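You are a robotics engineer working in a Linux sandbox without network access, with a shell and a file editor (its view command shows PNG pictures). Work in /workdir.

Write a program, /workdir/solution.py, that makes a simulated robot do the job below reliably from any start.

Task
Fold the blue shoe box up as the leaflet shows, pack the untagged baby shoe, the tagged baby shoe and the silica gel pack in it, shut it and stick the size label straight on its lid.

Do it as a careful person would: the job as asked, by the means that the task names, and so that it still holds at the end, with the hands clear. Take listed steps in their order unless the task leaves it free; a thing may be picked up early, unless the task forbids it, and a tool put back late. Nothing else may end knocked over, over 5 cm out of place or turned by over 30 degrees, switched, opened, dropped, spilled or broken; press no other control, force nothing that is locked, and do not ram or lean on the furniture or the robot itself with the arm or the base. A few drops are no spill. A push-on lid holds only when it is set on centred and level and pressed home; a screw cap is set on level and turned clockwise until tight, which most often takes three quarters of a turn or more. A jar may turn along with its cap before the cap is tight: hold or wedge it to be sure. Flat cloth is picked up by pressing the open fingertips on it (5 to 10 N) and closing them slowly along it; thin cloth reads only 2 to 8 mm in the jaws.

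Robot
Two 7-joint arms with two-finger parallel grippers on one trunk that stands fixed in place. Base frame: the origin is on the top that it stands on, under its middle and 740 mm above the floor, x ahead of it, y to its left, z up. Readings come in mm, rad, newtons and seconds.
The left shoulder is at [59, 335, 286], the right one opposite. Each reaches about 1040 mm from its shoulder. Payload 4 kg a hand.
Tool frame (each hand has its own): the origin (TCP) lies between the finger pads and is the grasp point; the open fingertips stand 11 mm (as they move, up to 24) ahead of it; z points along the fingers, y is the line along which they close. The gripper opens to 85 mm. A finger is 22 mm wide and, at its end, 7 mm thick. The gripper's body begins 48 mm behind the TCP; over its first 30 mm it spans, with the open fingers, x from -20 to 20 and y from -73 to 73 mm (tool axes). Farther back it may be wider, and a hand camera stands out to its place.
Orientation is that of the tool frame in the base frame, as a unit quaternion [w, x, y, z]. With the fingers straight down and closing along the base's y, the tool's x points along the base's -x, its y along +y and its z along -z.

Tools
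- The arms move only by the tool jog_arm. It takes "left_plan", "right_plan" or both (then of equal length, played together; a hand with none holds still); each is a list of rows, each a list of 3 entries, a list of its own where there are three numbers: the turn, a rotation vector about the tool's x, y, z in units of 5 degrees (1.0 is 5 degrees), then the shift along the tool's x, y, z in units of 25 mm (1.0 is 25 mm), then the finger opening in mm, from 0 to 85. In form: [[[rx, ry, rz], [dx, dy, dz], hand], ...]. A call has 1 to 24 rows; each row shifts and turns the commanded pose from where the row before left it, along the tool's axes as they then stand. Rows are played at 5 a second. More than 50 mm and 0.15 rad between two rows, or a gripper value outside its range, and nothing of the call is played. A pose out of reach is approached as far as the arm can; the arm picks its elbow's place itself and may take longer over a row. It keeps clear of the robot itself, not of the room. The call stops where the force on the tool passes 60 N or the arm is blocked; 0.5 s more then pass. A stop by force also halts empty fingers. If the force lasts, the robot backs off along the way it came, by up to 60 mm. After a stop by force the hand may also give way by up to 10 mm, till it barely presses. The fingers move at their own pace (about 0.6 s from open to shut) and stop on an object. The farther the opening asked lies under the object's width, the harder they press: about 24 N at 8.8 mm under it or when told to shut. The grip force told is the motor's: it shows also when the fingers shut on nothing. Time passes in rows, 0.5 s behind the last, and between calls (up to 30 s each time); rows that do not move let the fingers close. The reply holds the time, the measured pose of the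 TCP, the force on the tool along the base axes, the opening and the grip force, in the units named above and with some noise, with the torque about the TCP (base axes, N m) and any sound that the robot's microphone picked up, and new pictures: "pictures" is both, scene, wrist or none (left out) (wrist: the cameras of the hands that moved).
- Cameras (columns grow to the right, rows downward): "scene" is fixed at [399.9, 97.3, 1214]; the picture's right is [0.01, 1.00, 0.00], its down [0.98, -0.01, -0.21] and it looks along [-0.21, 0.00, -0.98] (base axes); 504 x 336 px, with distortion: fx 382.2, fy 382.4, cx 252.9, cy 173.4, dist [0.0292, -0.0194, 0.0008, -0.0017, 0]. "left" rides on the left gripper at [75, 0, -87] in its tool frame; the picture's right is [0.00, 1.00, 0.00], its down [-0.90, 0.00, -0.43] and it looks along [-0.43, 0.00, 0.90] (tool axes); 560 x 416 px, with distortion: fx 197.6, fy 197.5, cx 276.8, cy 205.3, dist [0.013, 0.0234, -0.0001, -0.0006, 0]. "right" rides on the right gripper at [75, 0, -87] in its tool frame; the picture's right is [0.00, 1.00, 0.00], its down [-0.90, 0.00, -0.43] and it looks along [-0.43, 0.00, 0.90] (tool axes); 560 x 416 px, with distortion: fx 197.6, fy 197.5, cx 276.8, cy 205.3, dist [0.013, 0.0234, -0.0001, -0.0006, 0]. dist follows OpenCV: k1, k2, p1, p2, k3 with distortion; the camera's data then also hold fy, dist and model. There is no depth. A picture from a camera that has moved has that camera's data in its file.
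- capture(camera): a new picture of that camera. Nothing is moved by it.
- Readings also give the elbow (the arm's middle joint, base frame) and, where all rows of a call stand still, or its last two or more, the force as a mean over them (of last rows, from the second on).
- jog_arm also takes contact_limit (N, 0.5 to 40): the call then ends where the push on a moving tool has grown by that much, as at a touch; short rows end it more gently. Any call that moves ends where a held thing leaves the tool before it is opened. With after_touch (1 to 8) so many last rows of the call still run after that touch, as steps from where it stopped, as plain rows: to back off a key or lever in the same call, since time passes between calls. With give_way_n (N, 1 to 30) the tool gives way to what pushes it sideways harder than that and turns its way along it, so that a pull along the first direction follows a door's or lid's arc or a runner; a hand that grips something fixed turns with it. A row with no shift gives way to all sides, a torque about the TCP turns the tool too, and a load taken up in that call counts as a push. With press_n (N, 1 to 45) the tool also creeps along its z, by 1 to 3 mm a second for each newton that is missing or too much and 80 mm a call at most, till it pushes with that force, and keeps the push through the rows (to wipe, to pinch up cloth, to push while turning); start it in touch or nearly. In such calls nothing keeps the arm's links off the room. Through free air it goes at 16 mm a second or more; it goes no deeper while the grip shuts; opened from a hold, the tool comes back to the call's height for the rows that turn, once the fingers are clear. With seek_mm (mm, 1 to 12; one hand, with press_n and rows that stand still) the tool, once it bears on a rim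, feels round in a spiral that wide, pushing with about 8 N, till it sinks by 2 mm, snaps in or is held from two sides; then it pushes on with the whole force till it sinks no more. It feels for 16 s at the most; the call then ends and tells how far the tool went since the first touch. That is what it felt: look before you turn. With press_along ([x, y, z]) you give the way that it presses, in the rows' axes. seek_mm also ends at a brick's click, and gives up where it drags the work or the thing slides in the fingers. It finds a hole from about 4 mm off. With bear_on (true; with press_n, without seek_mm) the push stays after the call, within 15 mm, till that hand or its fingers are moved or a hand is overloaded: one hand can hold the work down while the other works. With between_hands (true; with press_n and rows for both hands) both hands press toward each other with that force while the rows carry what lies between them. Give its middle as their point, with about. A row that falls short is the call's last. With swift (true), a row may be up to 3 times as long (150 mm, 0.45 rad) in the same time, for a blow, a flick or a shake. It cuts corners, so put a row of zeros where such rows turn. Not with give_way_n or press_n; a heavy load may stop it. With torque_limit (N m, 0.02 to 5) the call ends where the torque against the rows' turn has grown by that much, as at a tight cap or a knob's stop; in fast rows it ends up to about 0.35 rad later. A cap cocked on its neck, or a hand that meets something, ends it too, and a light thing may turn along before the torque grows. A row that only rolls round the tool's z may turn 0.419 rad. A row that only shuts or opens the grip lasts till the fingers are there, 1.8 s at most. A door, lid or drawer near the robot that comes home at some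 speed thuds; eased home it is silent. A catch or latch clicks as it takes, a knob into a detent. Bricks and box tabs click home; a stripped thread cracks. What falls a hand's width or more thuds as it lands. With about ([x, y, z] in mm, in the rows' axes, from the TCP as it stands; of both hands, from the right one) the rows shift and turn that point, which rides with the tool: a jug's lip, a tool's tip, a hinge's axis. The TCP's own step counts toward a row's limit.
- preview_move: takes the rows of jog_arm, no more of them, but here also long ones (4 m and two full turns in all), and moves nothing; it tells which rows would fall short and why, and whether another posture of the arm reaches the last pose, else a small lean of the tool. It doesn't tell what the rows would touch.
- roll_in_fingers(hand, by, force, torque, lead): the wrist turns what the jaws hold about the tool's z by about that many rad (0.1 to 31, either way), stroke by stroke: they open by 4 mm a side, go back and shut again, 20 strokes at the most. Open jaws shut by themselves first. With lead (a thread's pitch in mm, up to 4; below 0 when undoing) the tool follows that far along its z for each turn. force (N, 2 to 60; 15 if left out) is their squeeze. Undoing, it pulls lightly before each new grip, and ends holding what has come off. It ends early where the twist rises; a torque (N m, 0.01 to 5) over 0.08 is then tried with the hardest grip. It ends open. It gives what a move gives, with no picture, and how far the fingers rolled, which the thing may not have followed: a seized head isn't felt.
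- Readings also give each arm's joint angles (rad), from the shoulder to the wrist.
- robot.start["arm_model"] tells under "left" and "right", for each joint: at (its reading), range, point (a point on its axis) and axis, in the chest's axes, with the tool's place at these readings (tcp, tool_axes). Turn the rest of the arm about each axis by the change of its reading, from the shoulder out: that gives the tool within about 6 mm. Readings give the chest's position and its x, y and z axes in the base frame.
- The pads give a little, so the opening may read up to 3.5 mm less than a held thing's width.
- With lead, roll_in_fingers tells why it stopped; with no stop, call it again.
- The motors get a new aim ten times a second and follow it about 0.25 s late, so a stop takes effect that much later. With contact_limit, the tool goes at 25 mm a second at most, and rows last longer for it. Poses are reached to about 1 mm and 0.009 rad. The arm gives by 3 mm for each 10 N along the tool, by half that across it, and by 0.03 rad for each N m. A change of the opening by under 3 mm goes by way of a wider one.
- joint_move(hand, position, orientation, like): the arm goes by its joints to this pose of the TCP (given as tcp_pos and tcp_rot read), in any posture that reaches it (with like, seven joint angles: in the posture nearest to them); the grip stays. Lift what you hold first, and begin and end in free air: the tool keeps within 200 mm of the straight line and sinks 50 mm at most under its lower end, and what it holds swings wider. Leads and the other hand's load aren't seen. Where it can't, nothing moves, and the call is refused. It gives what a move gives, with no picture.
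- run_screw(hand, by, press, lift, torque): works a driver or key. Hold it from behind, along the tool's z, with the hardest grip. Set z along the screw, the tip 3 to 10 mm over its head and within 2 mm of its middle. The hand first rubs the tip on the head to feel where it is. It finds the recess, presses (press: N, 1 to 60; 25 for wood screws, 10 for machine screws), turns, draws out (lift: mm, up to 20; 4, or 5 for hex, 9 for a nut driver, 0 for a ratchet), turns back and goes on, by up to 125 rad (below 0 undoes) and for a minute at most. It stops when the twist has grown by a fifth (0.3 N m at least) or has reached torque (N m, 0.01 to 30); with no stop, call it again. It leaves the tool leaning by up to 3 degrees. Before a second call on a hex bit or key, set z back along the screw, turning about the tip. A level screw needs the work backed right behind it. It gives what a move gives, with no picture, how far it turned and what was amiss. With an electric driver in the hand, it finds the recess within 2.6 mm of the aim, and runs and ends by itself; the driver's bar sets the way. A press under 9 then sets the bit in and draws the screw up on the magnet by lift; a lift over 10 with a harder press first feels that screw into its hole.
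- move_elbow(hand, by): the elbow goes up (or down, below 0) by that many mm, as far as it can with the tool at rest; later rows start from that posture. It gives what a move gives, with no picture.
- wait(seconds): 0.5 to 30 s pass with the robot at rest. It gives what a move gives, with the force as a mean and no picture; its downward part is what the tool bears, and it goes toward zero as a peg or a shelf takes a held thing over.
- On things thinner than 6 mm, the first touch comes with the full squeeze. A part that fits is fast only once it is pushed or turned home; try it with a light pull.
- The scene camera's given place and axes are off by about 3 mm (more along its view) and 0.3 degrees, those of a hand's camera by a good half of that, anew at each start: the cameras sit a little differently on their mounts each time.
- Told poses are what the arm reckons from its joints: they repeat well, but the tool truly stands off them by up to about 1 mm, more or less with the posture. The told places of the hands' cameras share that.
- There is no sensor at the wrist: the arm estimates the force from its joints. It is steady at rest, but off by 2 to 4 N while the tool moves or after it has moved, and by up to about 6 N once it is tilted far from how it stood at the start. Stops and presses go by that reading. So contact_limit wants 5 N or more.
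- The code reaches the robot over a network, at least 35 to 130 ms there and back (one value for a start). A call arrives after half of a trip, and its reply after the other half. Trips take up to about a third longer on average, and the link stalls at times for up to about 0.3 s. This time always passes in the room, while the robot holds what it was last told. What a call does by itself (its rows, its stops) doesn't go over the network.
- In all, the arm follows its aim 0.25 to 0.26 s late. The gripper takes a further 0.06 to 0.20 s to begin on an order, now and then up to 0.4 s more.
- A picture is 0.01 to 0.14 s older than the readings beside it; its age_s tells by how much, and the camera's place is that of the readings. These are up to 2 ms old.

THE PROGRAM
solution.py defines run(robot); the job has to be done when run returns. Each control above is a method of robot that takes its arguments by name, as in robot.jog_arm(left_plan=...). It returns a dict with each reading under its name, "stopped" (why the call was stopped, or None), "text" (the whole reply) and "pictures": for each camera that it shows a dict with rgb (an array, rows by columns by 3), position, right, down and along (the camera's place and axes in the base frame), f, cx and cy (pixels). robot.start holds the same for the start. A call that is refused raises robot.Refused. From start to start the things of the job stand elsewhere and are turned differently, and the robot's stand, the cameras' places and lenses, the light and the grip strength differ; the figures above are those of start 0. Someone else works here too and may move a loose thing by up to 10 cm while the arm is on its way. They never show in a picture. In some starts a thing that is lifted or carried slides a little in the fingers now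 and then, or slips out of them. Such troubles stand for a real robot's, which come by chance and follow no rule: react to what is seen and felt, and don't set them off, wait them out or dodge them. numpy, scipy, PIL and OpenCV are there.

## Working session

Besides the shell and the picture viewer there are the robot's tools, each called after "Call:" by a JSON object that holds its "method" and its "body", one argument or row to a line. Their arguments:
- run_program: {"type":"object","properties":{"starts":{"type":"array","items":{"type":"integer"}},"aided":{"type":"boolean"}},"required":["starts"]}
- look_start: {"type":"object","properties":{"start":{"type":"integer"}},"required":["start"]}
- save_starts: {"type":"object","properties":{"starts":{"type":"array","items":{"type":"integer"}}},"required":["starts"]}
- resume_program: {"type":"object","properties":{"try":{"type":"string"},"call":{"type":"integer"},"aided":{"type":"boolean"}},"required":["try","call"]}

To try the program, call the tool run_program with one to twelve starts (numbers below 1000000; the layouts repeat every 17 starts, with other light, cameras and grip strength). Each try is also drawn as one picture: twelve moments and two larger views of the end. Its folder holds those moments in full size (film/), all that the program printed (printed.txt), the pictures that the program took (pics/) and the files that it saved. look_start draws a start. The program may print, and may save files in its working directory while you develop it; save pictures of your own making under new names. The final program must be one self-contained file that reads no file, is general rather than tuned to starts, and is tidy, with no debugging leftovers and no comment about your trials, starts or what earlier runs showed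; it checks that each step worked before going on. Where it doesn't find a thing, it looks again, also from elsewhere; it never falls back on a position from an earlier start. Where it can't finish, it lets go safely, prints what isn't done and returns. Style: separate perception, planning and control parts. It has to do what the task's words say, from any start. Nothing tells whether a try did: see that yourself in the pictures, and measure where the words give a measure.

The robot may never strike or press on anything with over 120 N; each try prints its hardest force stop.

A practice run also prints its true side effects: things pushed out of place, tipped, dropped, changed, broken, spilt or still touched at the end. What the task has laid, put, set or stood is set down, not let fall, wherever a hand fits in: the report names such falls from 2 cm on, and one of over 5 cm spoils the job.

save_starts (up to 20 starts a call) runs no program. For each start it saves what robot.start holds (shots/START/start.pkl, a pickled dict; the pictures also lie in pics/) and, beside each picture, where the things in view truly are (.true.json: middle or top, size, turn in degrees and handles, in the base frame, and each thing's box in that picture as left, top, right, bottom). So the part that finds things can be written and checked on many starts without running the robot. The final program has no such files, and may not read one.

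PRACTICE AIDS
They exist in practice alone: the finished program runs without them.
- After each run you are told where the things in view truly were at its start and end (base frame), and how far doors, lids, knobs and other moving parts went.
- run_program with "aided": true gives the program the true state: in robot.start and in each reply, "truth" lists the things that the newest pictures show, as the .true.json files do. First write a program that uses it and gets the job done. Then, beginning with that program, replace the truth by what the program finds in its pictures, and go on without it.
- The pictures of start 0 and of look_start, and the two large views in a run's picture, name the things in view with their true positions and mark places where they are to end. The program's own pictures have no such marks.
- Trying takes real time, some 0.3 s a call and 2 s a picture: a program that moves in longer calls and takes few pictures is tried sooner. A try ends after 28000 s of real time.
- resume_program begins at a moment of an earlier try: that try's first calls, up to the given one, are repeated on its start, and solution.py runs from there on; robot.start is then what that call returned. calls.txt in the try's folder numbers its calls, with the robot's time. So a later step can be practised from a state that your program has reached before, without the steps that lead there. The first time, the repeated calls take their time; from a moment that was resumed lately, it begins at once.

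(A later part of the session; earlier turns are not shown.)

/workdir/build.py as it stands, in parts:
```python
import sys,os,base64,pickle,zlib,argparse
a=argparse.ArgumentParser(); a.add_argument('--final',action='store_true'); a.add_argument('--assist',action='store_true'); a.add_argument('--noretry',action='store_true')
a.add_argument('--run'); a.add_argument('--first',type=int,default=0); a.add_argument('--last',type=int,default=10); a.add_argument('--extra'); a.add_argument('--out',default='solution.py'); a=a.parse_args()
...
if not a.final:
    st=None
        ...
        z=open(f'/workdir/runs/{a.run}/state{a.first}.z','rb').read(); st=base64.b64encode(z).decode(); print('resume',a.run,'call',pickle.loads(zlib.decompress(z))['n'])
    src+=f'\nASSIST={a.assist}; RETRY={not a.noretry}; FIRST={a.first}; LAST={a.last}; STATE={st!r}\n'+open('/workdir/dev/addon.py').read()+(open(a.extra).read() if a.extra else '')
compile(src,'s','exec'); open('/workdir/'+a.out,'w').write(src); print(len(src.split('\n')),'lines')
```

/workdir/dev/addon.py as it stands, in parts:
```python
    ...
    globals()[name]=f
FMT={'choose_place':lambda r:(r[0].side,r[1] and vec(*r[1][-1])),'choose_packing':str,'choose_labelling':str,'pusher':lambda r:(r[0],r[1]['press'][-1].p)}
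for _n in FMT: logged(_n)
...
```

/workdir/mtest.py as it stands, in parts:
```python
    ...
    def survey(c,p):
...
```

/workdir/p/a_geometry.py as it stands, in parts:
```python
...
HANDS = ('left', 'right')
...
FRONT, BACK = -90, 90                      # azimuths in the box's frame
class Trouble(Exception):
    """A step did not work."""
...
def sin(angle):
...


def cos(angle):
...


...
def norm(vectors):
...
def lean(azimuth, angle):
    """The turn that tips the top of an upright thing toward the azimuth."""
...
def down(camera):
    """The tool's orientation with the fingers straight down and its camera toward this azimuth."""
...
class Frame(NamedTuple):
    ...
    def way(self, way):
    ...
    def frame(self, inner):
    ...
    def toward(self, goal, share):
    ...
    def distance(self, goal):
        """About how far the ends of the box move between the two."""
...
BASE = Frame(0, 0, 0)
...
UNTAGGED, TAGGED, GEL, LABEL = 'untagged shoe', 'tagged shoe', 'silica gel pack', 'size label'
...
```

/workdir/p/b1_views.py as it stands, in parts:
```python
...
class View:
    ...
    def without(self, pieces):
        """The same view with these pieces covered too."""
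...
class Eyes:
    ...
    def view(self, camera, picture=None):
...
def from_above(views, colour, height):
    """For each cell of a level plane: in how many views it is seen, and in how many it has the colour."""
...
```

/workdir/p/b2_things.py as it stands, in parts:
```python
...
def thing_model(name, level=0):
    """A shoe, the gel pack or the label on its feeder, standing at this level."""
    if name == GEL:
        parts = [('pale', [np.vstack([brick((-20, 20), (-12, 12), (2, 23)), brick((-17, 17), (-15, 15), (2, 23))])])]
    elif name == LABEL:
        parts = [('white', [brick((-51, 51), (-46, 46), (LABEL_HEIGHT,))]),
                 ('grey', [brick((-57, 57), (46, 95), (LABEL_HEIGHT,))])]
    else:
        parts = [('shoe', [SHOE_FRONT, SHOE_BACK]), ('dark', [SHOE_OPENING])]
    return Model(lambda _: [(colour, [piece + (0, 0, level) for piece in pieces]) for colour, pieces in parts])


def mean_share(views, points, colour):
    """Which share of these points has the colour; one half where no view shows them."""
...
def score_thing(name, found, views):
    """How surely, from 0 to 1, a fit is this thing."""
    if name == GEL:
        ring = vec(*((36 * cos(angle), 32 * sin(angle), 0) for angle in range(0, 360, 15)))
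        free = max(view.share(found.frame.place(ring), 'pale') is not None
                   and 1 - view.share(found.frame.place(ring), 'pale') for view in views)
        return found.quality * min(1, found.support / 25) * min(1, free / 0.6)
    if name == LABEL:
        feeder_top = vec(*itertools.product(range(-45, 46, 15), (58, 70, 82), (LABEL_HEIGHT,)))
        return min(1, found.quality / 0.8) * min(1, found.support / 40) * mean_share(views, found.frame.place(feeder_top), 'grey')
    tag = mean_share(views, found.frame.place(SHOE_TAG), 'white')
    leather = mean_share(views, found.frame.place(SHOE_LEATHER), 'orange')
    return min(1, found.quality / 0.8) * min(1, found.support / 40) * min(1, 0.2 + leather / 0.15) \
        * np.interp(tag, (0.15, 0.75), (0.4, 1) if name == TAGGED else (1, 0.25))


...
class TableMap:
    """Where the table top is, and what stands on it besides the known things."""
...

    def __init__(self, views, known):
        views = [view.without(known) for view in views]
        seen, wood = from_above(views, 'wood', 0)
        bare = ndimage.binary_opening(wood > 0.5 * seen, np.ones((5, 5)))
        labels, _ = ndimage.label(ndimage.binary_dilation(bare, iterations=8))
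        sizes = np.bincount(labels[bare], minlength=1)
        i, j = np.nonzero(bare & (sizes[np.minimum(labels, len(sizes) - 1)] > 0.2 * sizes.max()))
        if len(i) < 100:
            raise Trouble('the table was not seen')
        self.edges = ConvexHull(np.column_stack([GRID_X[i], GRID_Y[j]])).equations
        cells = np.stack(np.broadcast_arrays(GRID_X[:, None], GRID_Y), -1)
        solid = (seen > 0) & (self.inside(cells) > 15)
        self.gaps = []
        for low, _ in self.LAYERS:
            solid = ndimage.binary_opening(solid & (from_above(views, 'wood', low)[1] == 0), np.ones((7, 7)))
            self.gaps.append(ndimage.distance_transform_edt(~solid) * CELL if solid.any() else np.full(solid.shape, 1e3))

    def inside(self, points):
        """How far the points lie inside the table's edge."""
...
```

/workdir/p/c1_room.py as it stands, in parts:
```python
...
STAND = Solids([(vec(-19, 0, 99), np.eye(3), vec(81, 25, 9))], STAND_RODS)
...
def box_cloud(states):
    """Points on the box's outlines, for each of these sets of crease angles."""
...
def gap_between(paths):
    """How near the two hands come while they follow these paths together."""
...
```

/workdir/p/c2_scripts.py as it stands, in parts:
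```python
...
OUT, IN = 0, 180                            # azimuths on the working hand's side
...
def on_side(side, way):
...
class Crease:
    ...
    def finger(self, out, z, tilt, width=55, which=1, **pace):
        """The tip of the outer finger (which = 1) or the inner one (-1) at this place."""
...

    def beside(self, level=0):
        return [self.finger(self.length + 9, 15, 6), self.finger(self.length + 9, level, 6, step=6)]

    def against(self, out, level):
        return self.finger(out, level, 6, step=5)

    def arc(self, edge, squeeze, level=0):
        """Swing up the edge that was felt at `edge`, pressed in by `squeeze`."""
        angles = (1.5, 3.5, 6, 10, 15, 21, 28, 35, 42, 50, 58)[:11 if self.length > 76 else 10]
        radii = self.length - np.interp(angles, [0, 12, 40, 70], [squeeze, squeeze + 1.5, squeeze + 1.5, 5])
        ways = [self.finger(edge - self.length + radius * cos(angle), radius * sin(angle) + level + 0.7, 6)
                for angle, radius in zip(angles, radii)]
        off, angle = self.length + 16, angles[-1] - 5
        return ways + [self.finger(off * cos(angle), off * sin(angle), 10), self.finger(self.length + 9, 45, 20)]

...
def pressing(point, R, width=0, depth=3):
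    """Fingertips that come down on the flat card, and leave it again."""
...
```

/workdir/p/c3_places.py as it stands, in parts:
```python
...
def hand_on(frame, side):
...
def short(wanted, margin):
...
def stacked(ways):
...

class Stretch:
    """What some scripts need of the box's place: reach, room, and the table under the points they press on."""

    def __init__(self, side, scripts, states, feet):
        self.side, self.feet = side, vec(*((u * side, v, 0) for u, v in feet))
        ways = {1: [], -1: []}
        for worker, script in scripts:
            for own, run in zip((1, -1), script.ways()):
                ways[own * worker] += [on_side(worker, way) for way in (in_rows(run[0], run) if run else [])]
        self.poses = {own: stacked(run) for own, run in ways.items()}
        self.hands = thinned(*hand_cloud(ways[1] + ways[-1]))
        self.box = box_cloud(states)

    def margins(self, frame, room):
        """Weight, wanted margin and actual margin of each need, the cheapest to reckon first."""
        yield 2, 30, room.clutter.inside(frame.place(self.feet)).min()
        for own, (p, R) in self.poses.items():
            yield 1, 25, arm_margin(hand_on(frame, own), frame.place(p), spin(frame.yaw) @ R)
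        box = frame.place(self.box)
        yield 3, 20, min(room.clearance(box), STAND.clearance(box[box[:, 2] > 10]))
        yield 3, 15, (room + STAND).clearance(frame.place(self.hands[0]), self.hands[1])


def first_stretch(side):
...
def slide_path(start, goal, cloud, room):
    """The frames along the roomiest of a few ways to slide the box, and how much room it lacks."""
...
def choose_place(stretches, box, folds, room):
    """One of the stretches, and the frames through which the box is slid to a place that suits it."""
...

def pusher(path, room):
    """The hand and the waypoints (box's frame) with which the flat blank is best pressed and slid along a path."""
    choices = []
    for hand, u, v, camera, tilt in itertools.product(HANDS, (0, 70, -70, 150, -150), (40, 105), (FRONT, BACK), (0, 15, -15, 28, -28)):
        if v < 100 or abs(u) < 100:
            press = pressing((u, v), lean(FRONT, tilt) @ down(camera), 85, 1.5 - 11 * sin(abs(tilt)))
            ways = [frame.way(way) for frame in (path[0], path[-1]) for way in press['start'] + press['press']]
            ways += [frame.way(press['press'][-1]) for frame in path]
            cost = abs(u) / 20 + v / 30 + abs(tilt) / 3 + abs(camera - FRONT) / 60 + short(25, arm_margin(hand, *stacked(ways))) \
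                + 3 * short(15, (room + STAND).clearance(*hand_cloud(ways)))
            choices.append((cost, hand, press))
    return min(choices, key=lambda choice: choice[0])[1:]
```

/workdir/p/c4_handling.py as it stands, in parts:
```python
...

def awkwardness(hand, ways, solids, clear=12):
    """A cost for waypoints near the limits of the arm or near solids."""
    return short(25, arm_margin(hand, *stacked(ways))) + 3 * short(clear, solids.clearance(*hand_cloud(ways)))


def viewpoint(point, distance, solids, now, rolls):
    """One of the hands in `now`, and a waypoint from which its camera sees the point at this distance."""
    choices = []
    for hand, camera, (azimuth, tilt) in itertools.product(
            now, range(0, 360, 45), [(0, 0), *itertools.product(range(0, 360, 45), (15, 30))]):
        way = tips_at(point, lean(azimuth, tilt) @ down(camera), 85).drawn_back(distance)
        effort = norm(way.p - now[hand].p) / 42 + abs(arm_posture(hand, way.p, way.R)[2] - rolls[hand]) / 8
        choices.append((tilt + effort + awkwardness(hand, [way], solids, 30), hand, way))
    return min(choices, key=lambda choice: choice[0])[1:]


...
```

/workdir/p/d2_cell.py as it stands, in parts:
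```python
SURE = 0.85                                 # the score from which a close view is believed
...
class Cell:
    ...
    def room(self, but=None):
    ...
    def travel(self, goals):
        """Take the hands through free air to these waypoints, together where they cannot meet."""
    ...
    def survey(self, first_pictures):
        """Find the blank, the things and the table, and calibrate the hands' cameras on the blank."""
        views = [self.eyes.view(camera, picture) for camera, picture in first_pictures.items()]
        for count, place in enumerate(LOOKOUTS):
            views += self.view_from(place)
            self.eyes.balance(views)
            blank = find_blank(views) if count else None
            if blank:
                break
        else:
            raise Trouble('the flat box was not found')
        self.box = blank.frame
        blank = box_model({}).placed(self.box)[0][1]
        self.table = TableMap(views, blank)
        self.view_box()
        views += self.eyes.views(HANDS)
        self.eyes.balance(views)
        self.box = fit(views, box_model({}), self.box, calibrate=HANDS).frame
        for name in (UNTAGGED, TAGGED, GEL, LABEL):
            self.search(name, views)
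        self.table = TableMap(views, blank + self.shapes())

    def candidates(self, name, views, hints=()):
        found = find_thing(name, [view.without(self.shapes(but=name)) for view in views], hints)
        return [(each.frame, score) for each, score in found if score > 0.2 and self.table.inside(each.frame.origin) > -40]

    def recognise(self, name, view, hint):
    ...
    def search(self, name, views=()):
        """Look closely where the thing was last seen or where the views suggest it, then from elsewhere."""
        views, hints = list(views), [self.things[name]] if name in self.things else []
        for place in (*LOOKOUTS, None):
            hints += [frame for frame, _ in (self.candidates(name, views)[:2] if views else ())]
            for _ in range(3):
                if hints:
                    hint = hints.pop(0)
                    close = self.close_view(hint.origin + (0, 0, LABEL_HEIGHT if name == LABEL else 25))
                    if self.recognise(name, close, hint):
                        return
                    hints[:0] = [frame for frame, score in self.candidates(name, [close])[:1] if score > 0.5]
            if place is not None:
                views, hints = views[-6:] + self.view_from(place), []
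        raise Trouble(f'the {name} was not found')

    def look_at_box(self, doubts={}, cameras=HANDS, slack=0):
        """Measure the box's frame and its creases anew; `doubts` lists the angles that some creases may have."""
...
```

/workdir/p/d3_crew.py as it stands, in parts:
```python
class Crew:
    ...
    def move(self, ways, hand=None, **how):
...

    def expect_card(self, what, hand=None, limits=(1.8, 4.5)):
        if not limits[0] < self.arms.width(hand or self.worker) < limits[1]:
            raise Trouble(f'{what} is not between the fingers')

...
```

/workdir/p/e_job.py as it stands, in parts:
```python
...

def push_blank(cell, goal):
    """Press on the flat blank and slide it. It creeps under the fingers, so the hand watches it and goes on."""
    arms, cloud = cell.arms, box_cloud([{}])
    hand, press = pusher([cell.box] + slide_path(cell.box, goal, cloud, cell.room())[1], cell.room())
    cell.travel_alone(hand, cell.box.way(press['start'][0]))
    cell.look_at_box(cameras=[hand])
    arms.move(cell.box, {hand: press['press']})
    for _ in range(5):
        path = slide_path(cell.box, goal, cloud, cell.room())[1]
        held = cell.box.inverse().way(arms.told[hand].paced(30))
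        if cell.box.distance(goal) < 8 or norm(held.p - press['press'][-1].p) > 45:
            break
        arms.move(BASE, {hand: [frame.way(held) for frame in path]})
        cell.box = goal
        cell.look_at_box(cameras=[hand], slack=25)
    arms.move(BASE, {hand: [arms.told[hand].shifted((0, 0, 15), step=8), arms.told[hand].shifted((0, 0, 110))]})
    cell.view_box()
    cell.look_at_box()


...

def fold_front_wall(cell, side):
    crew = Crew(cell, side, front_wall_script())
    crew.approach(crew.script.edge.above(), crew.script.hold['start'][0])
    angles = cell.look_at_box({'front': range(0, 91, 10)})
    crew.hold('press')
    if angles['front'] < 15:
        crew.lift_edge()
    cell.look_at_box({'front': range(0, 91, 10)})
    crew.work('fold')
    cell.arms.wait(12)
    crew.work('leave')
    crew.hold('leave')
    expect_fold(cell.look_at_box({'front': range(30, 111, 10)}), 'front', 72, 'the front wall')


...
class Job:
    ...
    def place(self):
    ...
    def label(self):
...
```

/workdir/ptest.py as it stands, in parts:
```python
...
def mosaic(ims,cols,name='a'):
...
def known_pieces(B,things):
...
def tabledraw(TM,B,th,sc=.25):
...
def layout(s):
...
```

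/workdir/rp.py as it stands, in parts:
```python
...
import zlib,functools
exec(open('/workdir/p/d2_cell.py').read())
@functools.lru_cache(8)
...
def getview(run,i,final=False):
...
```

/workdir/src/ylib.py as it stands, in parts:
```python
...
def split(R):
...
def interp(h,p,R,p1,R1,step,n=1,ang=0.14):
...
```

```bash
cd /workdir; python3 - <<'E'
import re
def sub(f,a,b,n=1):
    s=open(f).read(); assert s.count(a)>=1,(f,a); open(f,'w').write(s.replace(a,b) if n==0 else s.replace(a,b,n))
# table map
sub('p/b2_things.py',"""    def __init__(self, views, known):
        views = [view.without(known) for view in views]
        seen, wood = from_above(views, 'wood', 0)
        bare = ndimage.binary_opening(wood > 0.5 * seen, np.ones((5, 5)))
        labels, _ = ndimage.label(ndimage.binary_dilation(bare, iterations=8))
""","""    def __init__(self, views, known):
        seen, card = from_above(views, 'card', 0)
        blank = card > 0.5 * seen
        views = [view.without(known) for view in views]
        seen, wood = from_above(views, 'wood', 0)
        bare = ndimage.binary_opening(wood > 0.5 * seen, np.ones((5, 5)))
        labels, _ = ndimage.label(ndimage.binary_dilation(bare | blank, iterations=10))
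""")
sub('p/b2_things.py',"""        return min(1, found.quality / 0.8) * min(1, found.support / 40) * mean_share(views, found.frame.place(feeder_top), 'grey')
""","""        return outline * min(1, mean_share(views, found.frame.place(feeder_top), 'grey') / 0.7)
""")
sub('p/b2_things.py',"""    if name == LABEL:
        feeder_top""","""    outline = min(1, found.quality / 0.65) * min(1, found.support / 40)
    if name == LABEL:
        feeder_top""")
sub('p/b2_things.py',"""    return min(1, found.quality / 0.8) * min(1, found.support / 40) * min(1, 0.2 + leather / 0.15) \\
        * np.interp(tag, (0.15, 0.75), (0.4, 1) if name == TAGGED else (1, 0.25))""",
"""    return outline * min(1, 0.2 + leather / 0.15) * np.interp(tag, (0.15, 0.75), (0.4, 1) if name == TAGGED else (1, 0.25))""")
sub('p/d2_cell.py',"""        return [(each.frame, score) for each, score in found if score > 0.2 and self.table.inside(each.frame.origin) > -40]""",
"""        return [(each.frame, score) for each, score in found
                if score > (0.2 if self.table.inside(each.frame.origin) > -40 else SURE)]""")
sub('p/d2_cell.py',"""[:1] if score > 0.5]""","""[:1]
                                 if score > 0.5 and norm(frame.origin - hint.origin) > 25]""")
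sub('p/d2_cell.py',"calibrate=HANDS)","calibrate=(*HANDS, 'scene'))")
# edge lift
sub('p/c2_scripts.py',"""    def beside(self, level=0):
        return [self.finger(self.length + 9, 15, 6), self.finger(self.length + 9, level, 6, step=6)]

    def against(self, out, level):
        return self.finger(out, level, 6, step=5)
""","""    def at_edge(self, out, z, level, **pace):
        \"\"\"The deeper the outer finger reaches, the more the hand leans, so that the inner one clears the card.\"\"\"
        return self.finger(out, z, 5 - 1.5 * level, **pace)

    def beside(self, level=0):
        return [self.at_edge(self.length + 9, 15, level), self.at_edge(self.length + 9, level, level, step=6)]

    def against(self, out, level):
        return self.at_edge(out, level, level, step=5)
""")
sub('p/c2_scripts.py',"ways = [self.finger(edge - self.length + radius * cos(angle), radius * sin(angle) + level + 0.7, 6)","ways = [self.at_edge(edge - self.length + radius * cos(angle), radius * sin(angle) + level + 0.7, level)")
sub('p/d3_crew.py',"limits=(1.8, 4.5)","limits=(1.8, 6.5)")
# pushing with both hands
s=open('p/c3_places.py').read(); i=s.index('def pusher(')
s=s[:i]+'''def pushers(path, room):
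    """For each hand, the waypoints (box's frame) with which the flat blank is best pressed and slid along a path."""
    choices = {}
    for side in (1, -1):
        hand, ranked = hand_on(path[0], side), []
        for (u, v), camera, tilt in itertools.product(((140, 10), (90, 20), (30, 20), (70, 105), (60, 200)),
                                                      (FRONT, OUT, BACK), (0, 15, -15, 28, -28)):
            press = pressing((u, v), lean(FRONT, tilt) @ down(camera), depth=3 - 11 * sin(abs(tilt)))
            press = {name: [on_side(side, way) for way in run] for name, run in press.items()}
            low = [frame.way(press['press'][-1]) for frame in path]
            ways = low + [frame.way(press['start'][0]) for frame in (path[0], path[-1])]
            cost = (140 - u) / 20 + abs(tilt) / 3 + abs(camera - FRONT) / 60 + awkwardness(hand, ways, room + STAND, 15) \\
                + short(25, room.clutter.inside(stacked(low)[0]).min())
            ranked.append((cost, press))
        choices[hand] = sorted(ranked, key=lambda choice: choice[0])[:15]

    def cost(pair):
        return pair[0][0] + pair[1][0] + 3 * short(25, gap_between([press['start'] + press['press'] for _, press in pair]))

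    return dict(zip(choices, (press for _, press in min(itertools.product(*choices.values()), key=cost))))
'''
open('p/c3_places.py','w').write(s)
a=open('p/c4_handling.py').read(); i=a.index('def awkwardness'); j=a.index('def viewpoint')
aw=a[i:j]; open('p/c4_handling.py','w').write(a[:i]+a[j:]); sub('p/c3_places.py','class Stretch:',aw+'class Stretch:')
s=open('p/e_job.py').read(); i=s.index('def push_blank'); j=s.index('def fold_front_wall')
s=s[:i]+'''def push_blank(cell, path):
    """Press on the flat blank with both hands and slide them along the path. The blank follows most of the way."""
    arms, presses = cell.arms, pushers([cell.box] + path, cell.room())
    cell.travel({hand: cell.box.way(press['start'][0]) for hand, press in presses.items()})
    arms.move(cell.box, {hand: press['press'] for hand, press in presses.items()})
    arms.move(BASE, {hand: [frame.way(press['press'][-1]) for frame in path] + [path[-1].way(way) for way in press['leave']]
                     for hand, press in presses.items()})
    cell.box = cell.box.toward(path[-1], 0.75)
    cell.look_at_box(slack=20)


def place_blank(cell):
    """Slide the flat blank to where both arms can fold it. Tells which side is to be folded first."""
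    stretch, path = choose_place([first_stretch(side) for side in (1, -1)], cell.box, {}, cell.room())
    goal = path[-1] if path else cell.box
    for _ in range(12):
        if cell.box.distance(goal) < 10:
            return stretch.side
        push_blank(cell, slide_path(cell.box, goal, box_cloud([{}]), cell.room())[1][:6])
    raise Trouble('the flat box could not be slid into reach')


'''+s[j:]
open('p/e_job.py','w').write(s)
sub('dev/addon.py',"""'pusher':lambda r:(r[0],r[1]['press'][-1].p)""","""'pushers':lambda r:[(h,p['press'][-1].p) for h,p in r.items()]""")
E
cat > ed.py <<'E'
def sub(f,a,b,n=1):
    f='/workdir/'+f; s=open(f).read(); assert s.count(a)>=1,(f,a); assert n==0 or s.count(a)==1,(f,a,s.count(a)); open(f,'w').write(s.replace(a,b))
def between(f,a,b,new):
    f='/workdir/'+f; s=open(f).read(); i=s.index(a); j=s.index(b,i+1) if b else len(s); open(f,'w').write(s[:i]+new+s[j:])
E
cat mock.py | head -60; cat mtest.py
```

```text
import pickle,json,numpy as np,copy
from scipy.spatial.transform import Rotation as Rot
def things(s):
    T={}
    for c in ['scene','left','right']:
        for t in json.load(open(f'/workdir/shots/{s}/pics/000_{c}.true.json'))['things']: T[t['name']]=t
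    return T
class Mock:
    class Refused(Exception): pass
    def __init__(s,n):
        s.start=pickle.load(open(f'/workdir/shots/{n}/start.pkl','rb')); s.start['truth']=list(things(n).values())
        s.r={k:copy.deepcopy(v) for k,v in s.start.items() if k!='pictures'}; s.r['stopped']=None; s.r['text']=''; s.trace={'left':[],'right':[]}; s.calls=0
    def pose(s,h):
        w,x,y,z=s.r[h+'_tcp_rot']; return np.array(s.r[h+'_tcp_pos'],float),Rot.from_quat([x,y,z,w]).as_matrix()
    def jog_arm(s,left_plan=None,right_plan=None,**kw):
        from solution import arm_posture
        s.calls+=1
        if left_plan and right_plan: assert len(left_plan)==len(right_plan)
        for h,pl in (('left',left_plan),('right',right_plan)):
            if not pl: continue
            assert 1<=len(pl)<=24; json.dumps(pl)
            p,R=s.pose(h)
            for t,d,w in pl:
                assert np.linalg.norm(d)*25<=50 and np.radians(np.linalg.norm(t)*5)<=0.15 and 0<=w<=85,(t,d,w)
                p=p+R@np.array(d)*25; R=R@Rot.from_rotvec(np.array(t)*5,degrees=True).as_matrix(); s.trace[h].append((p,R,w))
            x,y,z,q=Rot.from_matrix(R).as_quat(); s.r[h+'_tcp_pos']=p.tolist(); s.r[h+'_tcp_rot']=[q,x,y,z]; s.r[h+'_width']=w
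            s.r[h+'_joint angles']=[0]*6+[np.radians(arm_posture(h,p,R)[2])*(-1 if h=='left' else 1)]
        s.r['time_s']+=0.5+0.2*len(left_plan or right_plan)
        return copy.deepcopy(s.r)
    def wait(s,seconds): s.r['time_s']+=seconds; return copy.deepcopy(s.r)
    def capture(s,camera): return {'pictures':{camera:s.start['pictures'][camera]},'truth':s.start['truth']}
# offline crash test of the whole job with a kinematic mock and stubbed perception
import sys,os,time,pickle,numpy as np; sys.path.insert(0,'/workdir'); os.chdir('/tmp')
import solution as S, ptest, mock
for n in map(int,sys.argv[1:]):
    r=mock.Mock(n); B,th,TM=ptest.layout(n); real=S.Cell.__dict__['survey']
    def survey(c,p):
        c.view_from(S.LOOKOUTS[0]); c.view_from(S.LOOKOUTS[1]); c.box=S.Frame(*B); c.table=TM; c.view_box()
        for k,f in th.items(): c.close_view(f.origin+(0,0,25)); c.things[k]=S.Frame(*f)
    S.Cell.survey=survey
    def look(c,doubts={},cameras=0,**k):
        return {k:(0 if S.who() in('look',) and 0 else 90) if k in doubts and max(doubts[k])>92 or k in doubts and k[0] in('outer',) else 0 for k in S.CREASE_PLAY}
    S.Cell.look_at_box=look; S.Cell.recognise=lambda *a:True; S.expect_fold=S.expect_held=lambda *a:0; S.Crew.expect_card=lambda *a,**k:0
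    S.Arms.lag=lambda s,h:-3*S.vec(1,1,1); S.Eyes.view=lambda *a:None
    oj=r.jog_arm
    def jog(**k): x=oj(**k); x['text']='click'; return x
    r.jog_arm=jog; t=time.time(); S.D.n=0
    S.run(r); print(n,'robot %.0fs calls %d cpu %.0fs'%(r.r['time_s'],r.calls,time.time()-t))
    sys.stdout.flush()
    for h in ():
        p=np.array([a for a,b,c in r.trace[h]]); R=np.array([b for a,b,c in r.trace[h]]); print('  ',h,'reach %.0f roll %.0f'%(S.reach_margin(h,p,R).min(),abs(S.arm_posture(h,p,R)[2]).max()))
    os.system('grep -E "PLAN|TROUBLE|Error|==" /tmp/log.txt' if len(sys.argv)==2 else 'grep -E "TIGHT|TROUBLE|Error" /tmp/log.txt')
```

```bash
cd /workdir; cat > /tmp/t.py <<'E'
from rp import *
ims=[]
for run in sorted(glob.glob('/workdir/runs/055_start*')):
    s=int(run.split('start')[1]); V,T=survey(s); B,th,_=layout(s)
    TM=TableMap(V[:7],known_pieces(B,th)); ims.append(label(tabledraw(TM,[(B,{},(0,0,255))],th,.2),s))
for run in ('057_start16','057_start9','057_start0'):
    V=[getview(run,i,True) for i in range(9)]; s=int(run.split('start')[1]); B,th,_=layout(s)
    TM=TableMap(V,known_pieces(B,th)); ims.append(label(tabledraw(TM,[(B,{},(0,0,255))],th,.2),run))
mosaic(ims,4)
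E
python3 /tmp/t.py; python3 build.py --assist --noretry; timeout 500 python3 mtest.py 16 9 0 14 1 5 2>&1 | cut -c1-150| tail -50
```

```text
2206 lines
end
16 robot 462s calls 172 cpu 11s
  TIGHT shut_lid  left reach -10 at 4/8 [386. 205. 130.] [622. 113.   4.] roll 4 at 4
end
9 robot 449s calls 167 cpu 10s
  TIGHT shut_lid  right reach -10 at 4/8 [ 386. -205.  130.] [622. 113.  -4.] roll 4 at 4
end
0 robot 462s calls 170 cpu 9s
  TIGHT shut_lid  left reach -10 at 4/8 [386. 205. 130.] [622. 113.   4.] roll 4 at 4
end
14 robot 543s calls 193 cpu 21s
  TIGHT lift_edge  right reach -27 at 6/7 [ 365. -300.   73.] [228.  -7.  66.] roll 66 at 6
  TIGHT fold_front_wall  right reach -10 at 2/20 [ 389. -326.   34.] [245. -13.  85.] roll 85 at 2
  TIGHT fold_ears  right reach -11 at 4/30 [ 642. -336.   40.] [ 723.  107. -136.] roll 136 at 4
  TIGHT raise_side_wall  right reach 103 at 20/21 [ 579. -422.  170.] [ 609.   78. -132.] roll 174 at 8
  TIGHT latch_side_wall  right reach 115 at 0/39 [ 576. -415.  144.] [ 597.   73. -131.] roll 176 at 18
  TIGHT fold_flap travel right reach -16 at 21/39 [671. 115. 360.] [728.  87.  57.] roll 91 at 37
  TIGHT fold_flap  right reach -19 at 31/32 [181. 130. 271.] [236. -42. -54.] roll 99 at 13
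  TIGHT shut_lid travel right reach -3 at 0/12 [181. 130. 300.] [252. -33. -49.] roll 105 at 9
  TIGHT shut_lid  right reach 131 at 22/23 [231. 122. 109.] [386.  11. -12.] roll 173 at 6
end
1 robot 463s calls 169 cpu 12s
  TIGHT fold_flap travel left reach -52 at 22/39 [734. -98. 360.] [764.  94. -62.] roll 96 at 37
  TIGHT shut_lid  left reach 136 at 13/23 [ 295. -212.  176.] [576.  54. 113.] roll 176 at 7
end
5 robot 445s calls 165 cpu 10s
  TIGHT lift_edge  right reach 138 at 6/7 [299.  55.  73.] [ 393.   17. -178.] roll 178 at 6
  TIGHT fold_back_wall  right reach 137 at 0/21 [298.  59.  54.] [ 392.   14. -172.] roll 179 at 4
  TIGHT change_hold  right reach -9 at 10/41 [367. 130.  31.] [721. 109. 151.] roll 151 at 10
  TIGHT shut_lid  right reach 135 at 13/23 [238. 194. 176.] [577.  62. -87.] roll 173 at 4Traceback (most recent call last):
  File "/tmp/t.py", line 4, in <module>
    s=int(run.split('start')[1]); V,T=survey(s); B,th,_=layout(s)
                                                        ~~~~~~^^^
  File "/workdir/ptest.py", line 67, in layout
    T=things(s); B=TF(T['blue shoe box']); th={n:TF(T[t]) for n,t in TN.items()}
  File "/workdir/mock.py", line 6, in things
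    for t in json.load(open(f'/workdir/shots/{s}/pics/000_{c}.true.json'))['things']: T[t['name']]=t
                       ~~~~^^^^^^^^^^^^^^^^^^^^^^^^^^^^^^^^^^^^^^^^^^^^^^
FileNotFoundError: [Errno 2] No such file or directory: '/workdir/shots/26/pics/000_scene.true.json'
```

View /workdir/v/a.png

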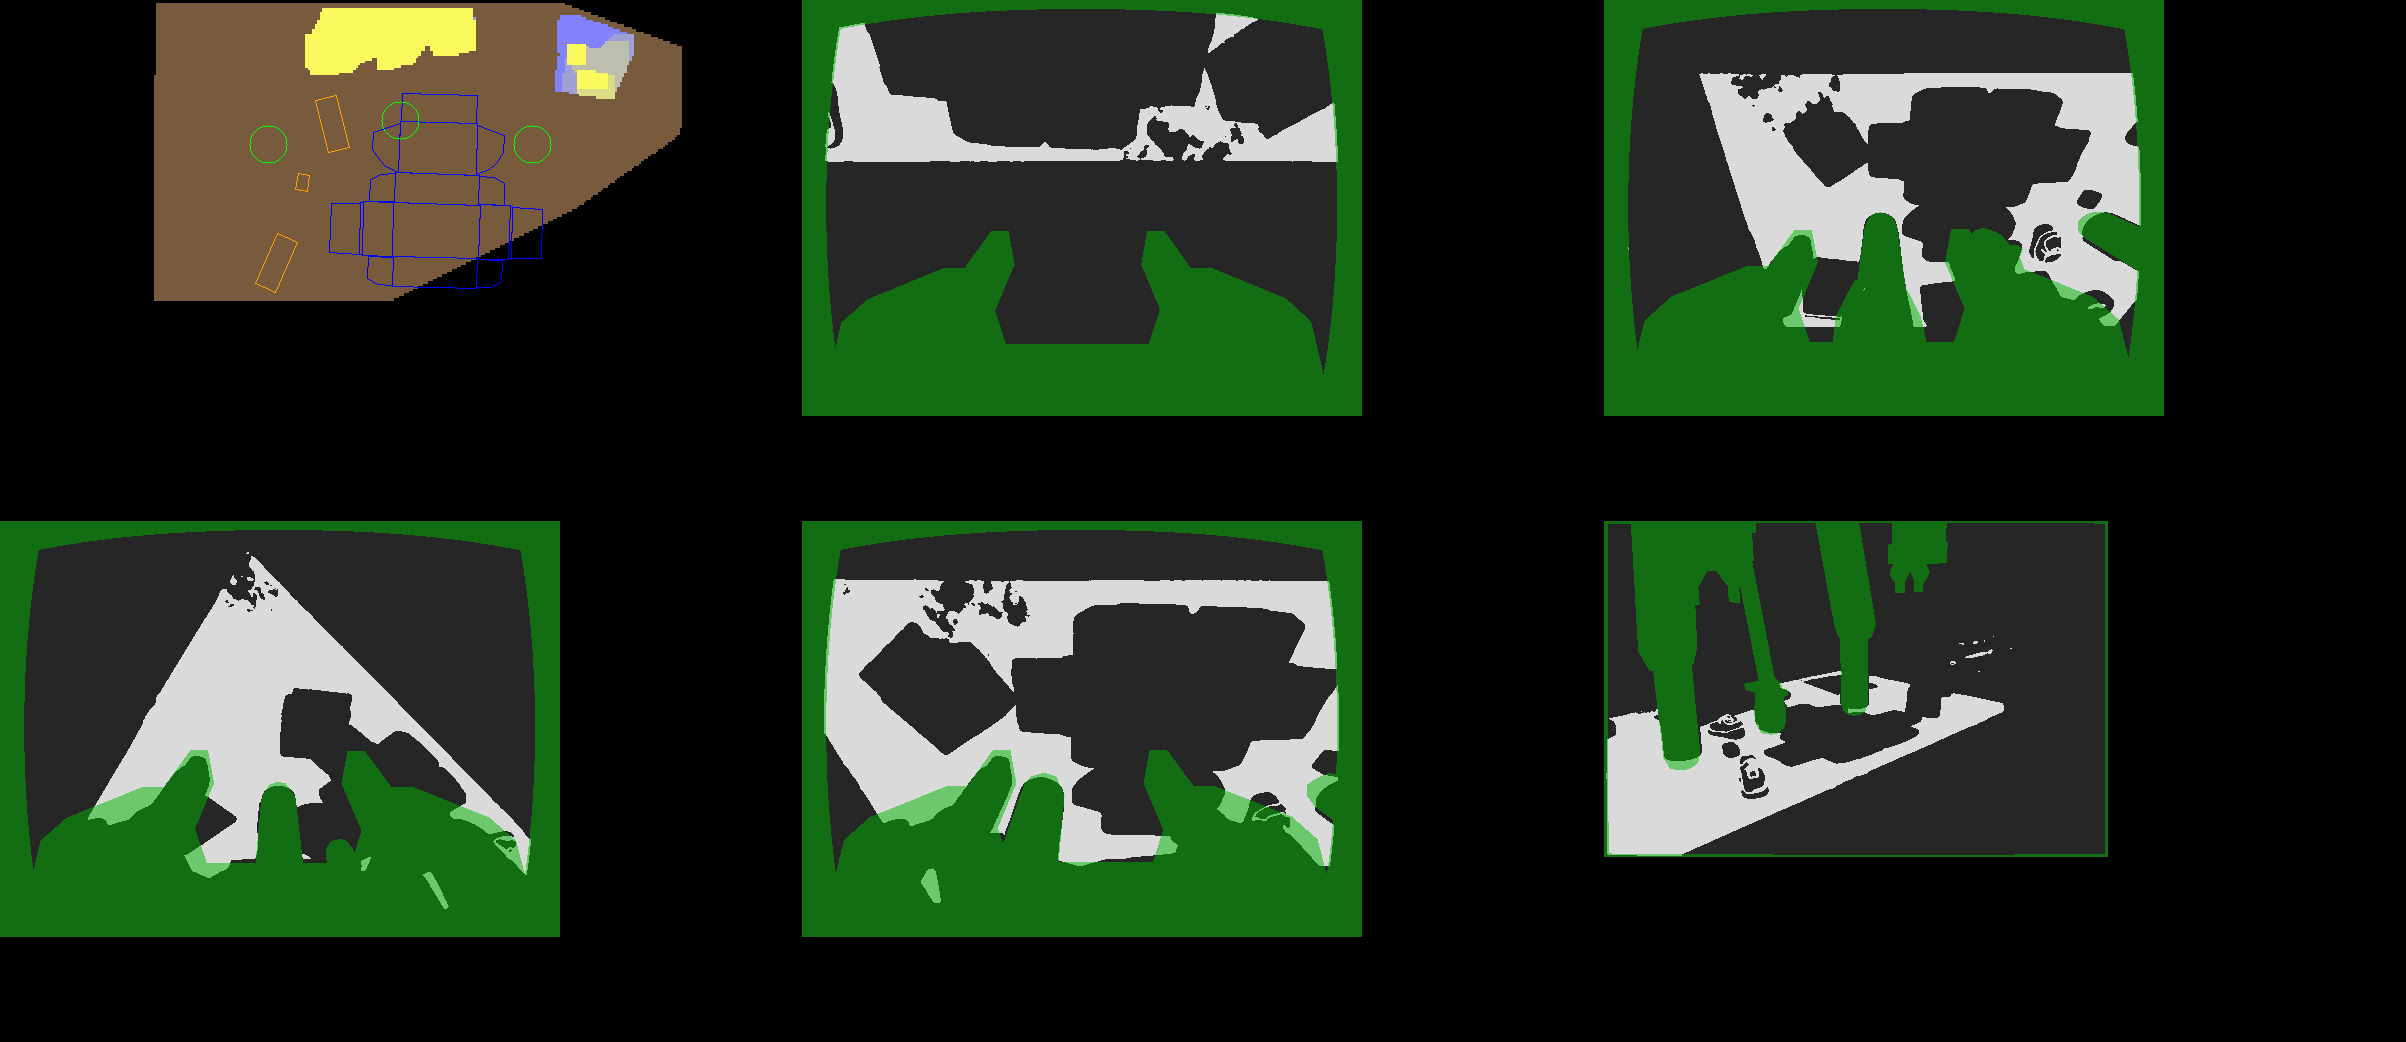

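```bash
cd /workdir; sed -i 's/B,th,_=layout(s)$/B,th,_=layout(s%17)/' /tmp/t.py; python3 /tmp/t.py && echo ok
```

```text
ok
```

View /workdir/v/a.png

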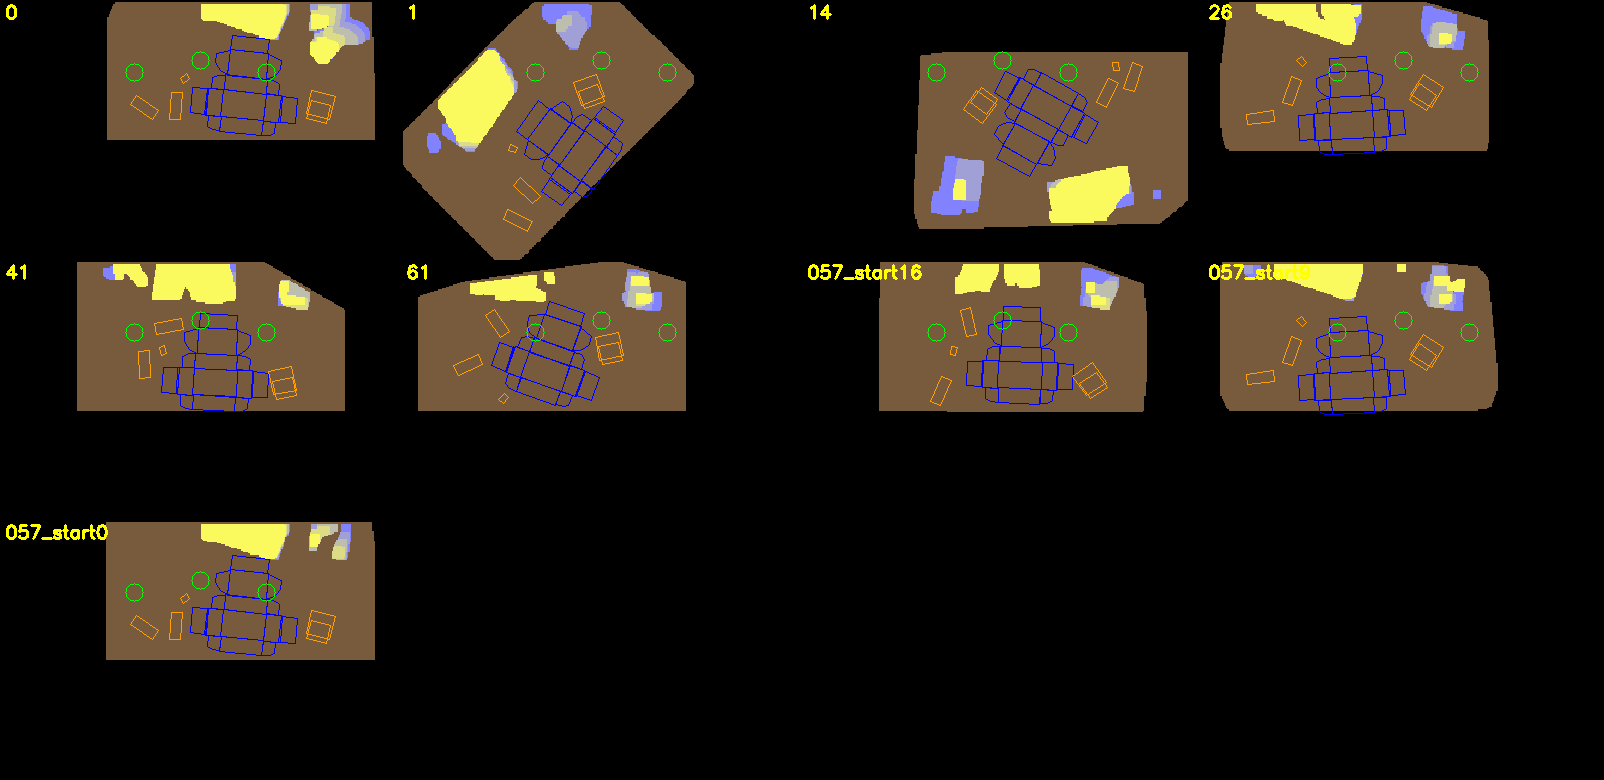

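Call:
{"method": "run_program", "body": {
  "starts": [16,9,0],
  "aided": true
}}

```text
start 16: the program ran to its end; ended at 568 s after 256 calls; force stops 0; side effects: none; picture: runs/058_start16/film.png
truly, at the start (base frame, mm): blue shoe box middle [276.0, 90.0, 2.0], turned 88.0 degrees; untagged baby shoe middle [356.0, -306.0, 31.0], turned -113.0 degrees; blue shoe box inside top [272.0, 90.0, 3.0], turned 88.0 degrees; tagged baby shoe middle [11.0, -168.0, 31.0], turned 103.0 degrees; silica gel pack middle [157.0, -242.0, 13.0], turned 171.0 degrees; size label middle [327.0, 458.0, 75.0], turned 124.0 degrees; shoe strap middle [363.0, -309.0, 46.0], turned to -0.0 degrees (shut 0.0, open 110.0); blue shoe box front wall middle [380.0, 87.0, 2.0], turned to 0.0 degrees (shut 90.0, open 0.0); blue shoe box right front ear middle [382.0, 222.0, 2.0], turned to -0.0 degrees (shut 90.0, open 0.0); blue shoe box left front ear middle [375.0, -48.0, 2.0], turned to -0.0 degrees (shut 90.0, open 0.0); blue shoe box right outer wall middle [280.0, 236.0, 2.0], turned to -0.0 degrees (shut 90.0, open 0.0); blue shoe box left inner wall middle [270.0, -137.0, 2.0], turned to 0.0 degrees (shut 90.0, open 0.0); blue shoe box right wall top middle [281.0, 277.0, 2.0], turned to 0.0 degrees (shut 90.0, open 0.0); blue shoe box left wall top middle [271.0, -97.0, 2.0], turned to 0.0 degrees (shut 90.0, open 0.0); blue shoe box right inner wall middle [282.0, 317.0, 2.0], turned to 0.0 degrees (shut 90.0, open 0.0); blue shoe box left outer wall middle [272.0, -56.0, 2.0], turned to -0.0 degrees (shut 90.0, open 0.0)
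truly, at the end (base frame, mm): size label middle [327.0, 458.0, 75.0], turned 124.0 degrees; label feeder middle [296.0, 437.0, 38.0], turned 124.0 degrees; blue shoe box right wall top middle [297.0, 236.0, 77.0], turned to 85.4 degrees (shut 90.0, open 0.0); blue shoe box right outer wall middle [297.0, 239.0, 39.0], turned to 89.7 degrees (shut 90.0, open 0.0); blue shoe box right lid wing middle [289.0, 230.0, 46.0], turned to 88.3 degrees (shut 90.0, open 0.0); blue shoe box right inner wall middle [296.0, 233.0, 40.0], turned to 95.0 degrees (shut 90.0, open 0.0)
truly, parts that move: shoe strap turns from 0 (shut) to 110 (open) degrees: -0 at the start, -0 to -0 on the way, -0 at the end; blue shoe box front wall turns from 90 (shut) to 0 (open) degrees: 0 at the start, 0 to 146.3 on the way, 89.8 at the end; blue shoe box right front ear turns from 90 (shut) to 0 (open) degrees: -0 at the start, -26.8 to 94.5 on the way, 89.6 at the end; blue shoe box left front ear turns from 90 (shut) to 0 (open) degrees: -0 at the start, -45.9 to 93.8 on the way, 89.6 at the end; blue shoe box right outer wall turns from 90 (shut) to 0 (open) degrees: -0 at the start, -0 to 90.4 on the way, 89.7 at the end; blue shoe box left inner wall turns from 90 (shut) to 0 (open) degrees: 0 at the start, 0 to 127 on the way, 93.9 at the end; blue shoe box right wall top turns from 90 (shut) to 0 (open) degrees: 0 at the start, -0.9 to 92.4 on the way, 85.4 at the end; blue shoe box left wall top turns from 90 (shut) to 0 (open) degrees: 0 at the start, -0.6 to 88.8 on the way, 86.4 at the end
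end

start 9: the program ran to its end; ended at 496 s after 233 calls; force stops 0; side effects: none; picture: runs/058_start9/film.png
truly, at the start (base frame, mm): blue shoe box middle [326.0, -256.0, 2.0], turned 93.0 degrees; untagged baby shoe middle [289.0, -712.0, 31.0], turned -173.0 degrees; blue shoe box inside top [322.0, -256.0, 3.0], turned 93.0 degrees; tagged baby shoe middle [157.0, -555.0, 31.0], turned -108.0 degrees; silica gel pack middle [9.0, -506.0, 13.0], turned 41.0 degrees; size label middle [186.0, 102.0, 75.0], turned 57.0 degrees; blue shoe box right front ear middle [421.0, -115.0, 2.0], turned to -0.0 degrees (shut 90.0, open 0.0); baby shoe tag middle [182.0, -563.0, 52.0], turned to 0.0 degrees (shut -10.0, open 30.0); shoe strap middle [163.0, -557.0, 46.0], turned to -0.0 degrees (shut 0.0, open 110.0); blue shoe box front wall middle [430.0, -249.0, 2.0], turned to 0.0 degrees (shut 90.0, open 0.0); blue shoe box right outer wall middle [318.0, -110.0, 2.0], turned to -0.0 degrees (shut 90.0, open 0.0); blue shoe box right wall top middle [315.0, -69.0, 2.0], turned to 0.0 degrees (shut 90.0, open 0.0); shoe strap middle [290.0, -719.0, 46.0], turned to -0.0 degrees (shut 0.0, open 110.0); blue shoe box right inner wall middle [313.0, -29.0, 2.0], turned to 0.0 degrees (shut 90.0, open 0.0); blue shoe box left front ear middle [437.0, -384.0, 2.0], turned to -0.0 degrees (shut 90.0, open 0.0); blue shoe box right back ear middle [216.0, -127.0, 2.0], turned to 0.0 degrees (shut 90.0, open 0.0)
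truly, at the end (base frame, mm): size label middle [186.0, 102.0, 75.0], turned 57.0 degrees; blue shoe box right wall top middle [269.0, -32.0, 77.0], turned to 85.5 degrees (shut 90.0, open 0.0); label feeder middle [155.0, 122.0, 38.0], turned 57.0 degrees; blue shoe box right outer wall middle [268.0, -29.0, 39.0], turned to 89.7 degrees (shut 90.0, open 0.0); blue shoe box right lid wing middle [265.0, -41.0, 46.0], turned to 88.9 degrees (shut 90.0, open 0.0); blue shoe box right inner wall middle [269.0, -36.0, 40.0], turned to 94.2 degrees (shut 90.0, open 0.0); blue shoe box lid middle [286.0, -136.0, 74.0], turned to 94.7 degrees (shut 90.0, open 0.0); blue shoe box left wall top middle [314.0, -238.0, 77.0], turned to 84.8 degrees (shut 90.0, open 0.0); blue shoe box back wall middle [225.0, -150.0, 39.0], turned to 87.4 degrees (shut 90.0, open 0.0); blue shoe box tuck flap middle [351.0, -122.0, 38.0], turned to 84.7 degrees (shut 90.0, open 0.0); blue shoe box front wall middle [357.0, -120.0, 39.0], turned to 89.3 degrees (shut 90.0, open 0.0); blue shoe box left lid wing middle [307.0, -232.0, 46.0], turned to 88.3 degrees (shut 90.0, open 0.0); blue shoe box left inner wall middle [313.0, -234.0, 40.0], turned to 95.5 degrees (shut 90.0, open 0.0); blue shoe box left outer wall middle [315.0, -241.0, 39.0], turned to 89.7 degrees (shut 90.0, open 0.0)
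truly, parts that move: blue shoe box right front ear turns from 90 (shut) to 0 (open) degrees: -0 at the start, -45.6 to 97.6 on the way, 89.6 at the end; baby shoe tag turns from -10 (shut) to 30 (open) degrees: 0 at the start, 0 to 0 on the way, 0 at the end; shoe strap turns from 0 (shut) to 110 (open) degrees: -0 at the start, -0 to -0 on the way, -0 at the end; blue shoe box front wall turns from 90 (shut) to 0 (open) degrees: 0 at the start, 0 to 145.1 on the way, 89.3 at the end; blue shoe box right outer wall turns from 90 (shut) to 0 (open) degrees: -0 at the start, -0.9 to 90.3 on the way, 89.7 at the end; blue shoe box right wall top turns from 90 (shut) to 0 (open) degrees: 0 at the start, -1.4 to 88.9 on the way, 85.5 at the end; shoe strap turns from 0 (shut) to 110 (open) degrees: -0 at the start, -0 to -0 on the way, -0 at the end; blue shoe box right inner wall turns from 90 (shut) to 0 (open) degrees: 0 at the start, 0 to 125.1 on the way, 94.2 at the end
stopped in 10 stick the label on Trouble('a pose was out of reach')
stopped 10 stick the label on

start 0: the program ran to its end; ended at 582 s after 266 calls; force stops 0; side effects: none; picture: runs/058_start0/film.png
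truly, at the start (base frame, mm): blue shoe box middle [227.0, 219.0, 2.0], turned 84.0 degrees; untagged baby shoe middle [237.0, -278.0, 31.0], turned -35.0 degrees; blue shoe box inside top [223.0, 219.0, 3.0], turned 84.0 degrees; tagged baby shoe middle [230.0, -121.0, 31.0], turned 86.0 degrees; silica gel pack middle [94.0, -75.0, 13.0], turned 128.0 degrees; size label middle [261.0, 594.0, 75.0], turned 76.0 degrees; blue shoe box left front ear middle [316.0, 74.0, 2.0], turned to -0.0 degrees (shut 90.0, open 0.0); shoe strap middle [223.0, -121.0, 46.0], turned to -0.0 degrees (shut 0.0, open 110.0); baby shoe tag middle [204.0, -120.0, 52.0], turned to -0.0 degrees (shut -10.0, open 30.0); label feeder middle [225.0, 603.0, 38.0], turned 76.0 degrees; blue shoe box left wall top middle [209.0, 33.0, 2.0], turned to 0.0 degrees (shut 90.0, open 0.0); blue shoe box left outer wall middle [213.0, 74.0, 2.0], turned to -0.0 degrees (shut 90.0, open 0.0); blue shoe box left inner wall middle [205.0, -7.0, 2.0], turned to 0.0 degrees (shut 90.0, open 0.0); blue shoe box front wall middle [330.0, 209.0, 2.0], turned to 0.0 degrees (shut 90.0, open 0.0); blue shoe box right inner wall middle [249.0, 445.0, 2.0], turned to 0.0 degrees (shut 90.0, open 0.0); blue shoe box right front ear middle [343.0, 343.0, 2.0], turned to -0.0 degrees (shut 90.0, open 0.0)
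truly, at the end (base frame, mm): size label middle [261.0, 594.0, 75.0], turned 76.0 degrees; label feeder middle [225.0, 603.0, 38.0], turned 76.0 degrees; blue shoe box right wall top middle [305.0, 230.0, 77.0], turned to 83.1 degrees (shut 90.0, open 0.0); blue shoe box right outer wall middle [305.0, 233.0, 39.0], turned to 89.7 degrees (shut 90.0, open 0.0); blue shoe box right lid wing middle [297.0, 224.0, 46.0], turned to 88.3 degrees (shut 90.0, open 0.0); blue shoe box right inner wall middle [304.0, 227.0, 40.0], turned to 97.2 degrees (shut 90.0, open 0.0)
truly, parts that move: blue shoe box left front ear turns from 90 (shut) to 0 (open) degrees: -0 at the start, -45.4 to 97.7 on the way, 89.6 at the end; shoe strap turns from 0 (shut) to 110 (open) degrees: -0 at the start, -0 to -0 on the way, -0 at the end; baby shoe tag turns from -10 (shut) to 30 (open) degrees: -0 at the start, -0 to -0 on the way, 0 at the end; blue shoe box left wall top turns from 90 (shut) to 0 (open) degrees: 0 at the start, -0.5 to 87.2 on the way, 83.2 at the end; blue shoe box left outer wall turns from 90 (shut) to 0 (open) degrees: -0 at the start, -1 to 90.4 on the way, 89.7 at the end; blue shoe box left inner wall turns from 90 (shut) to 0 (open) degrees: 0 at the start, -0.1 to 129.4 on the way, 96.4 at the end; blue shoe box front wall turns from 90 (shut) to 0 (open) degrees: 0 at the start, 0 to 144.9 on the way, 89.1 at the end; blue shoe box right inner wall turns from 90 (shut) to 0 (open) degrees: 0 at the start, 0 to 128.1 on the way, 97.2 at the end
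end
```

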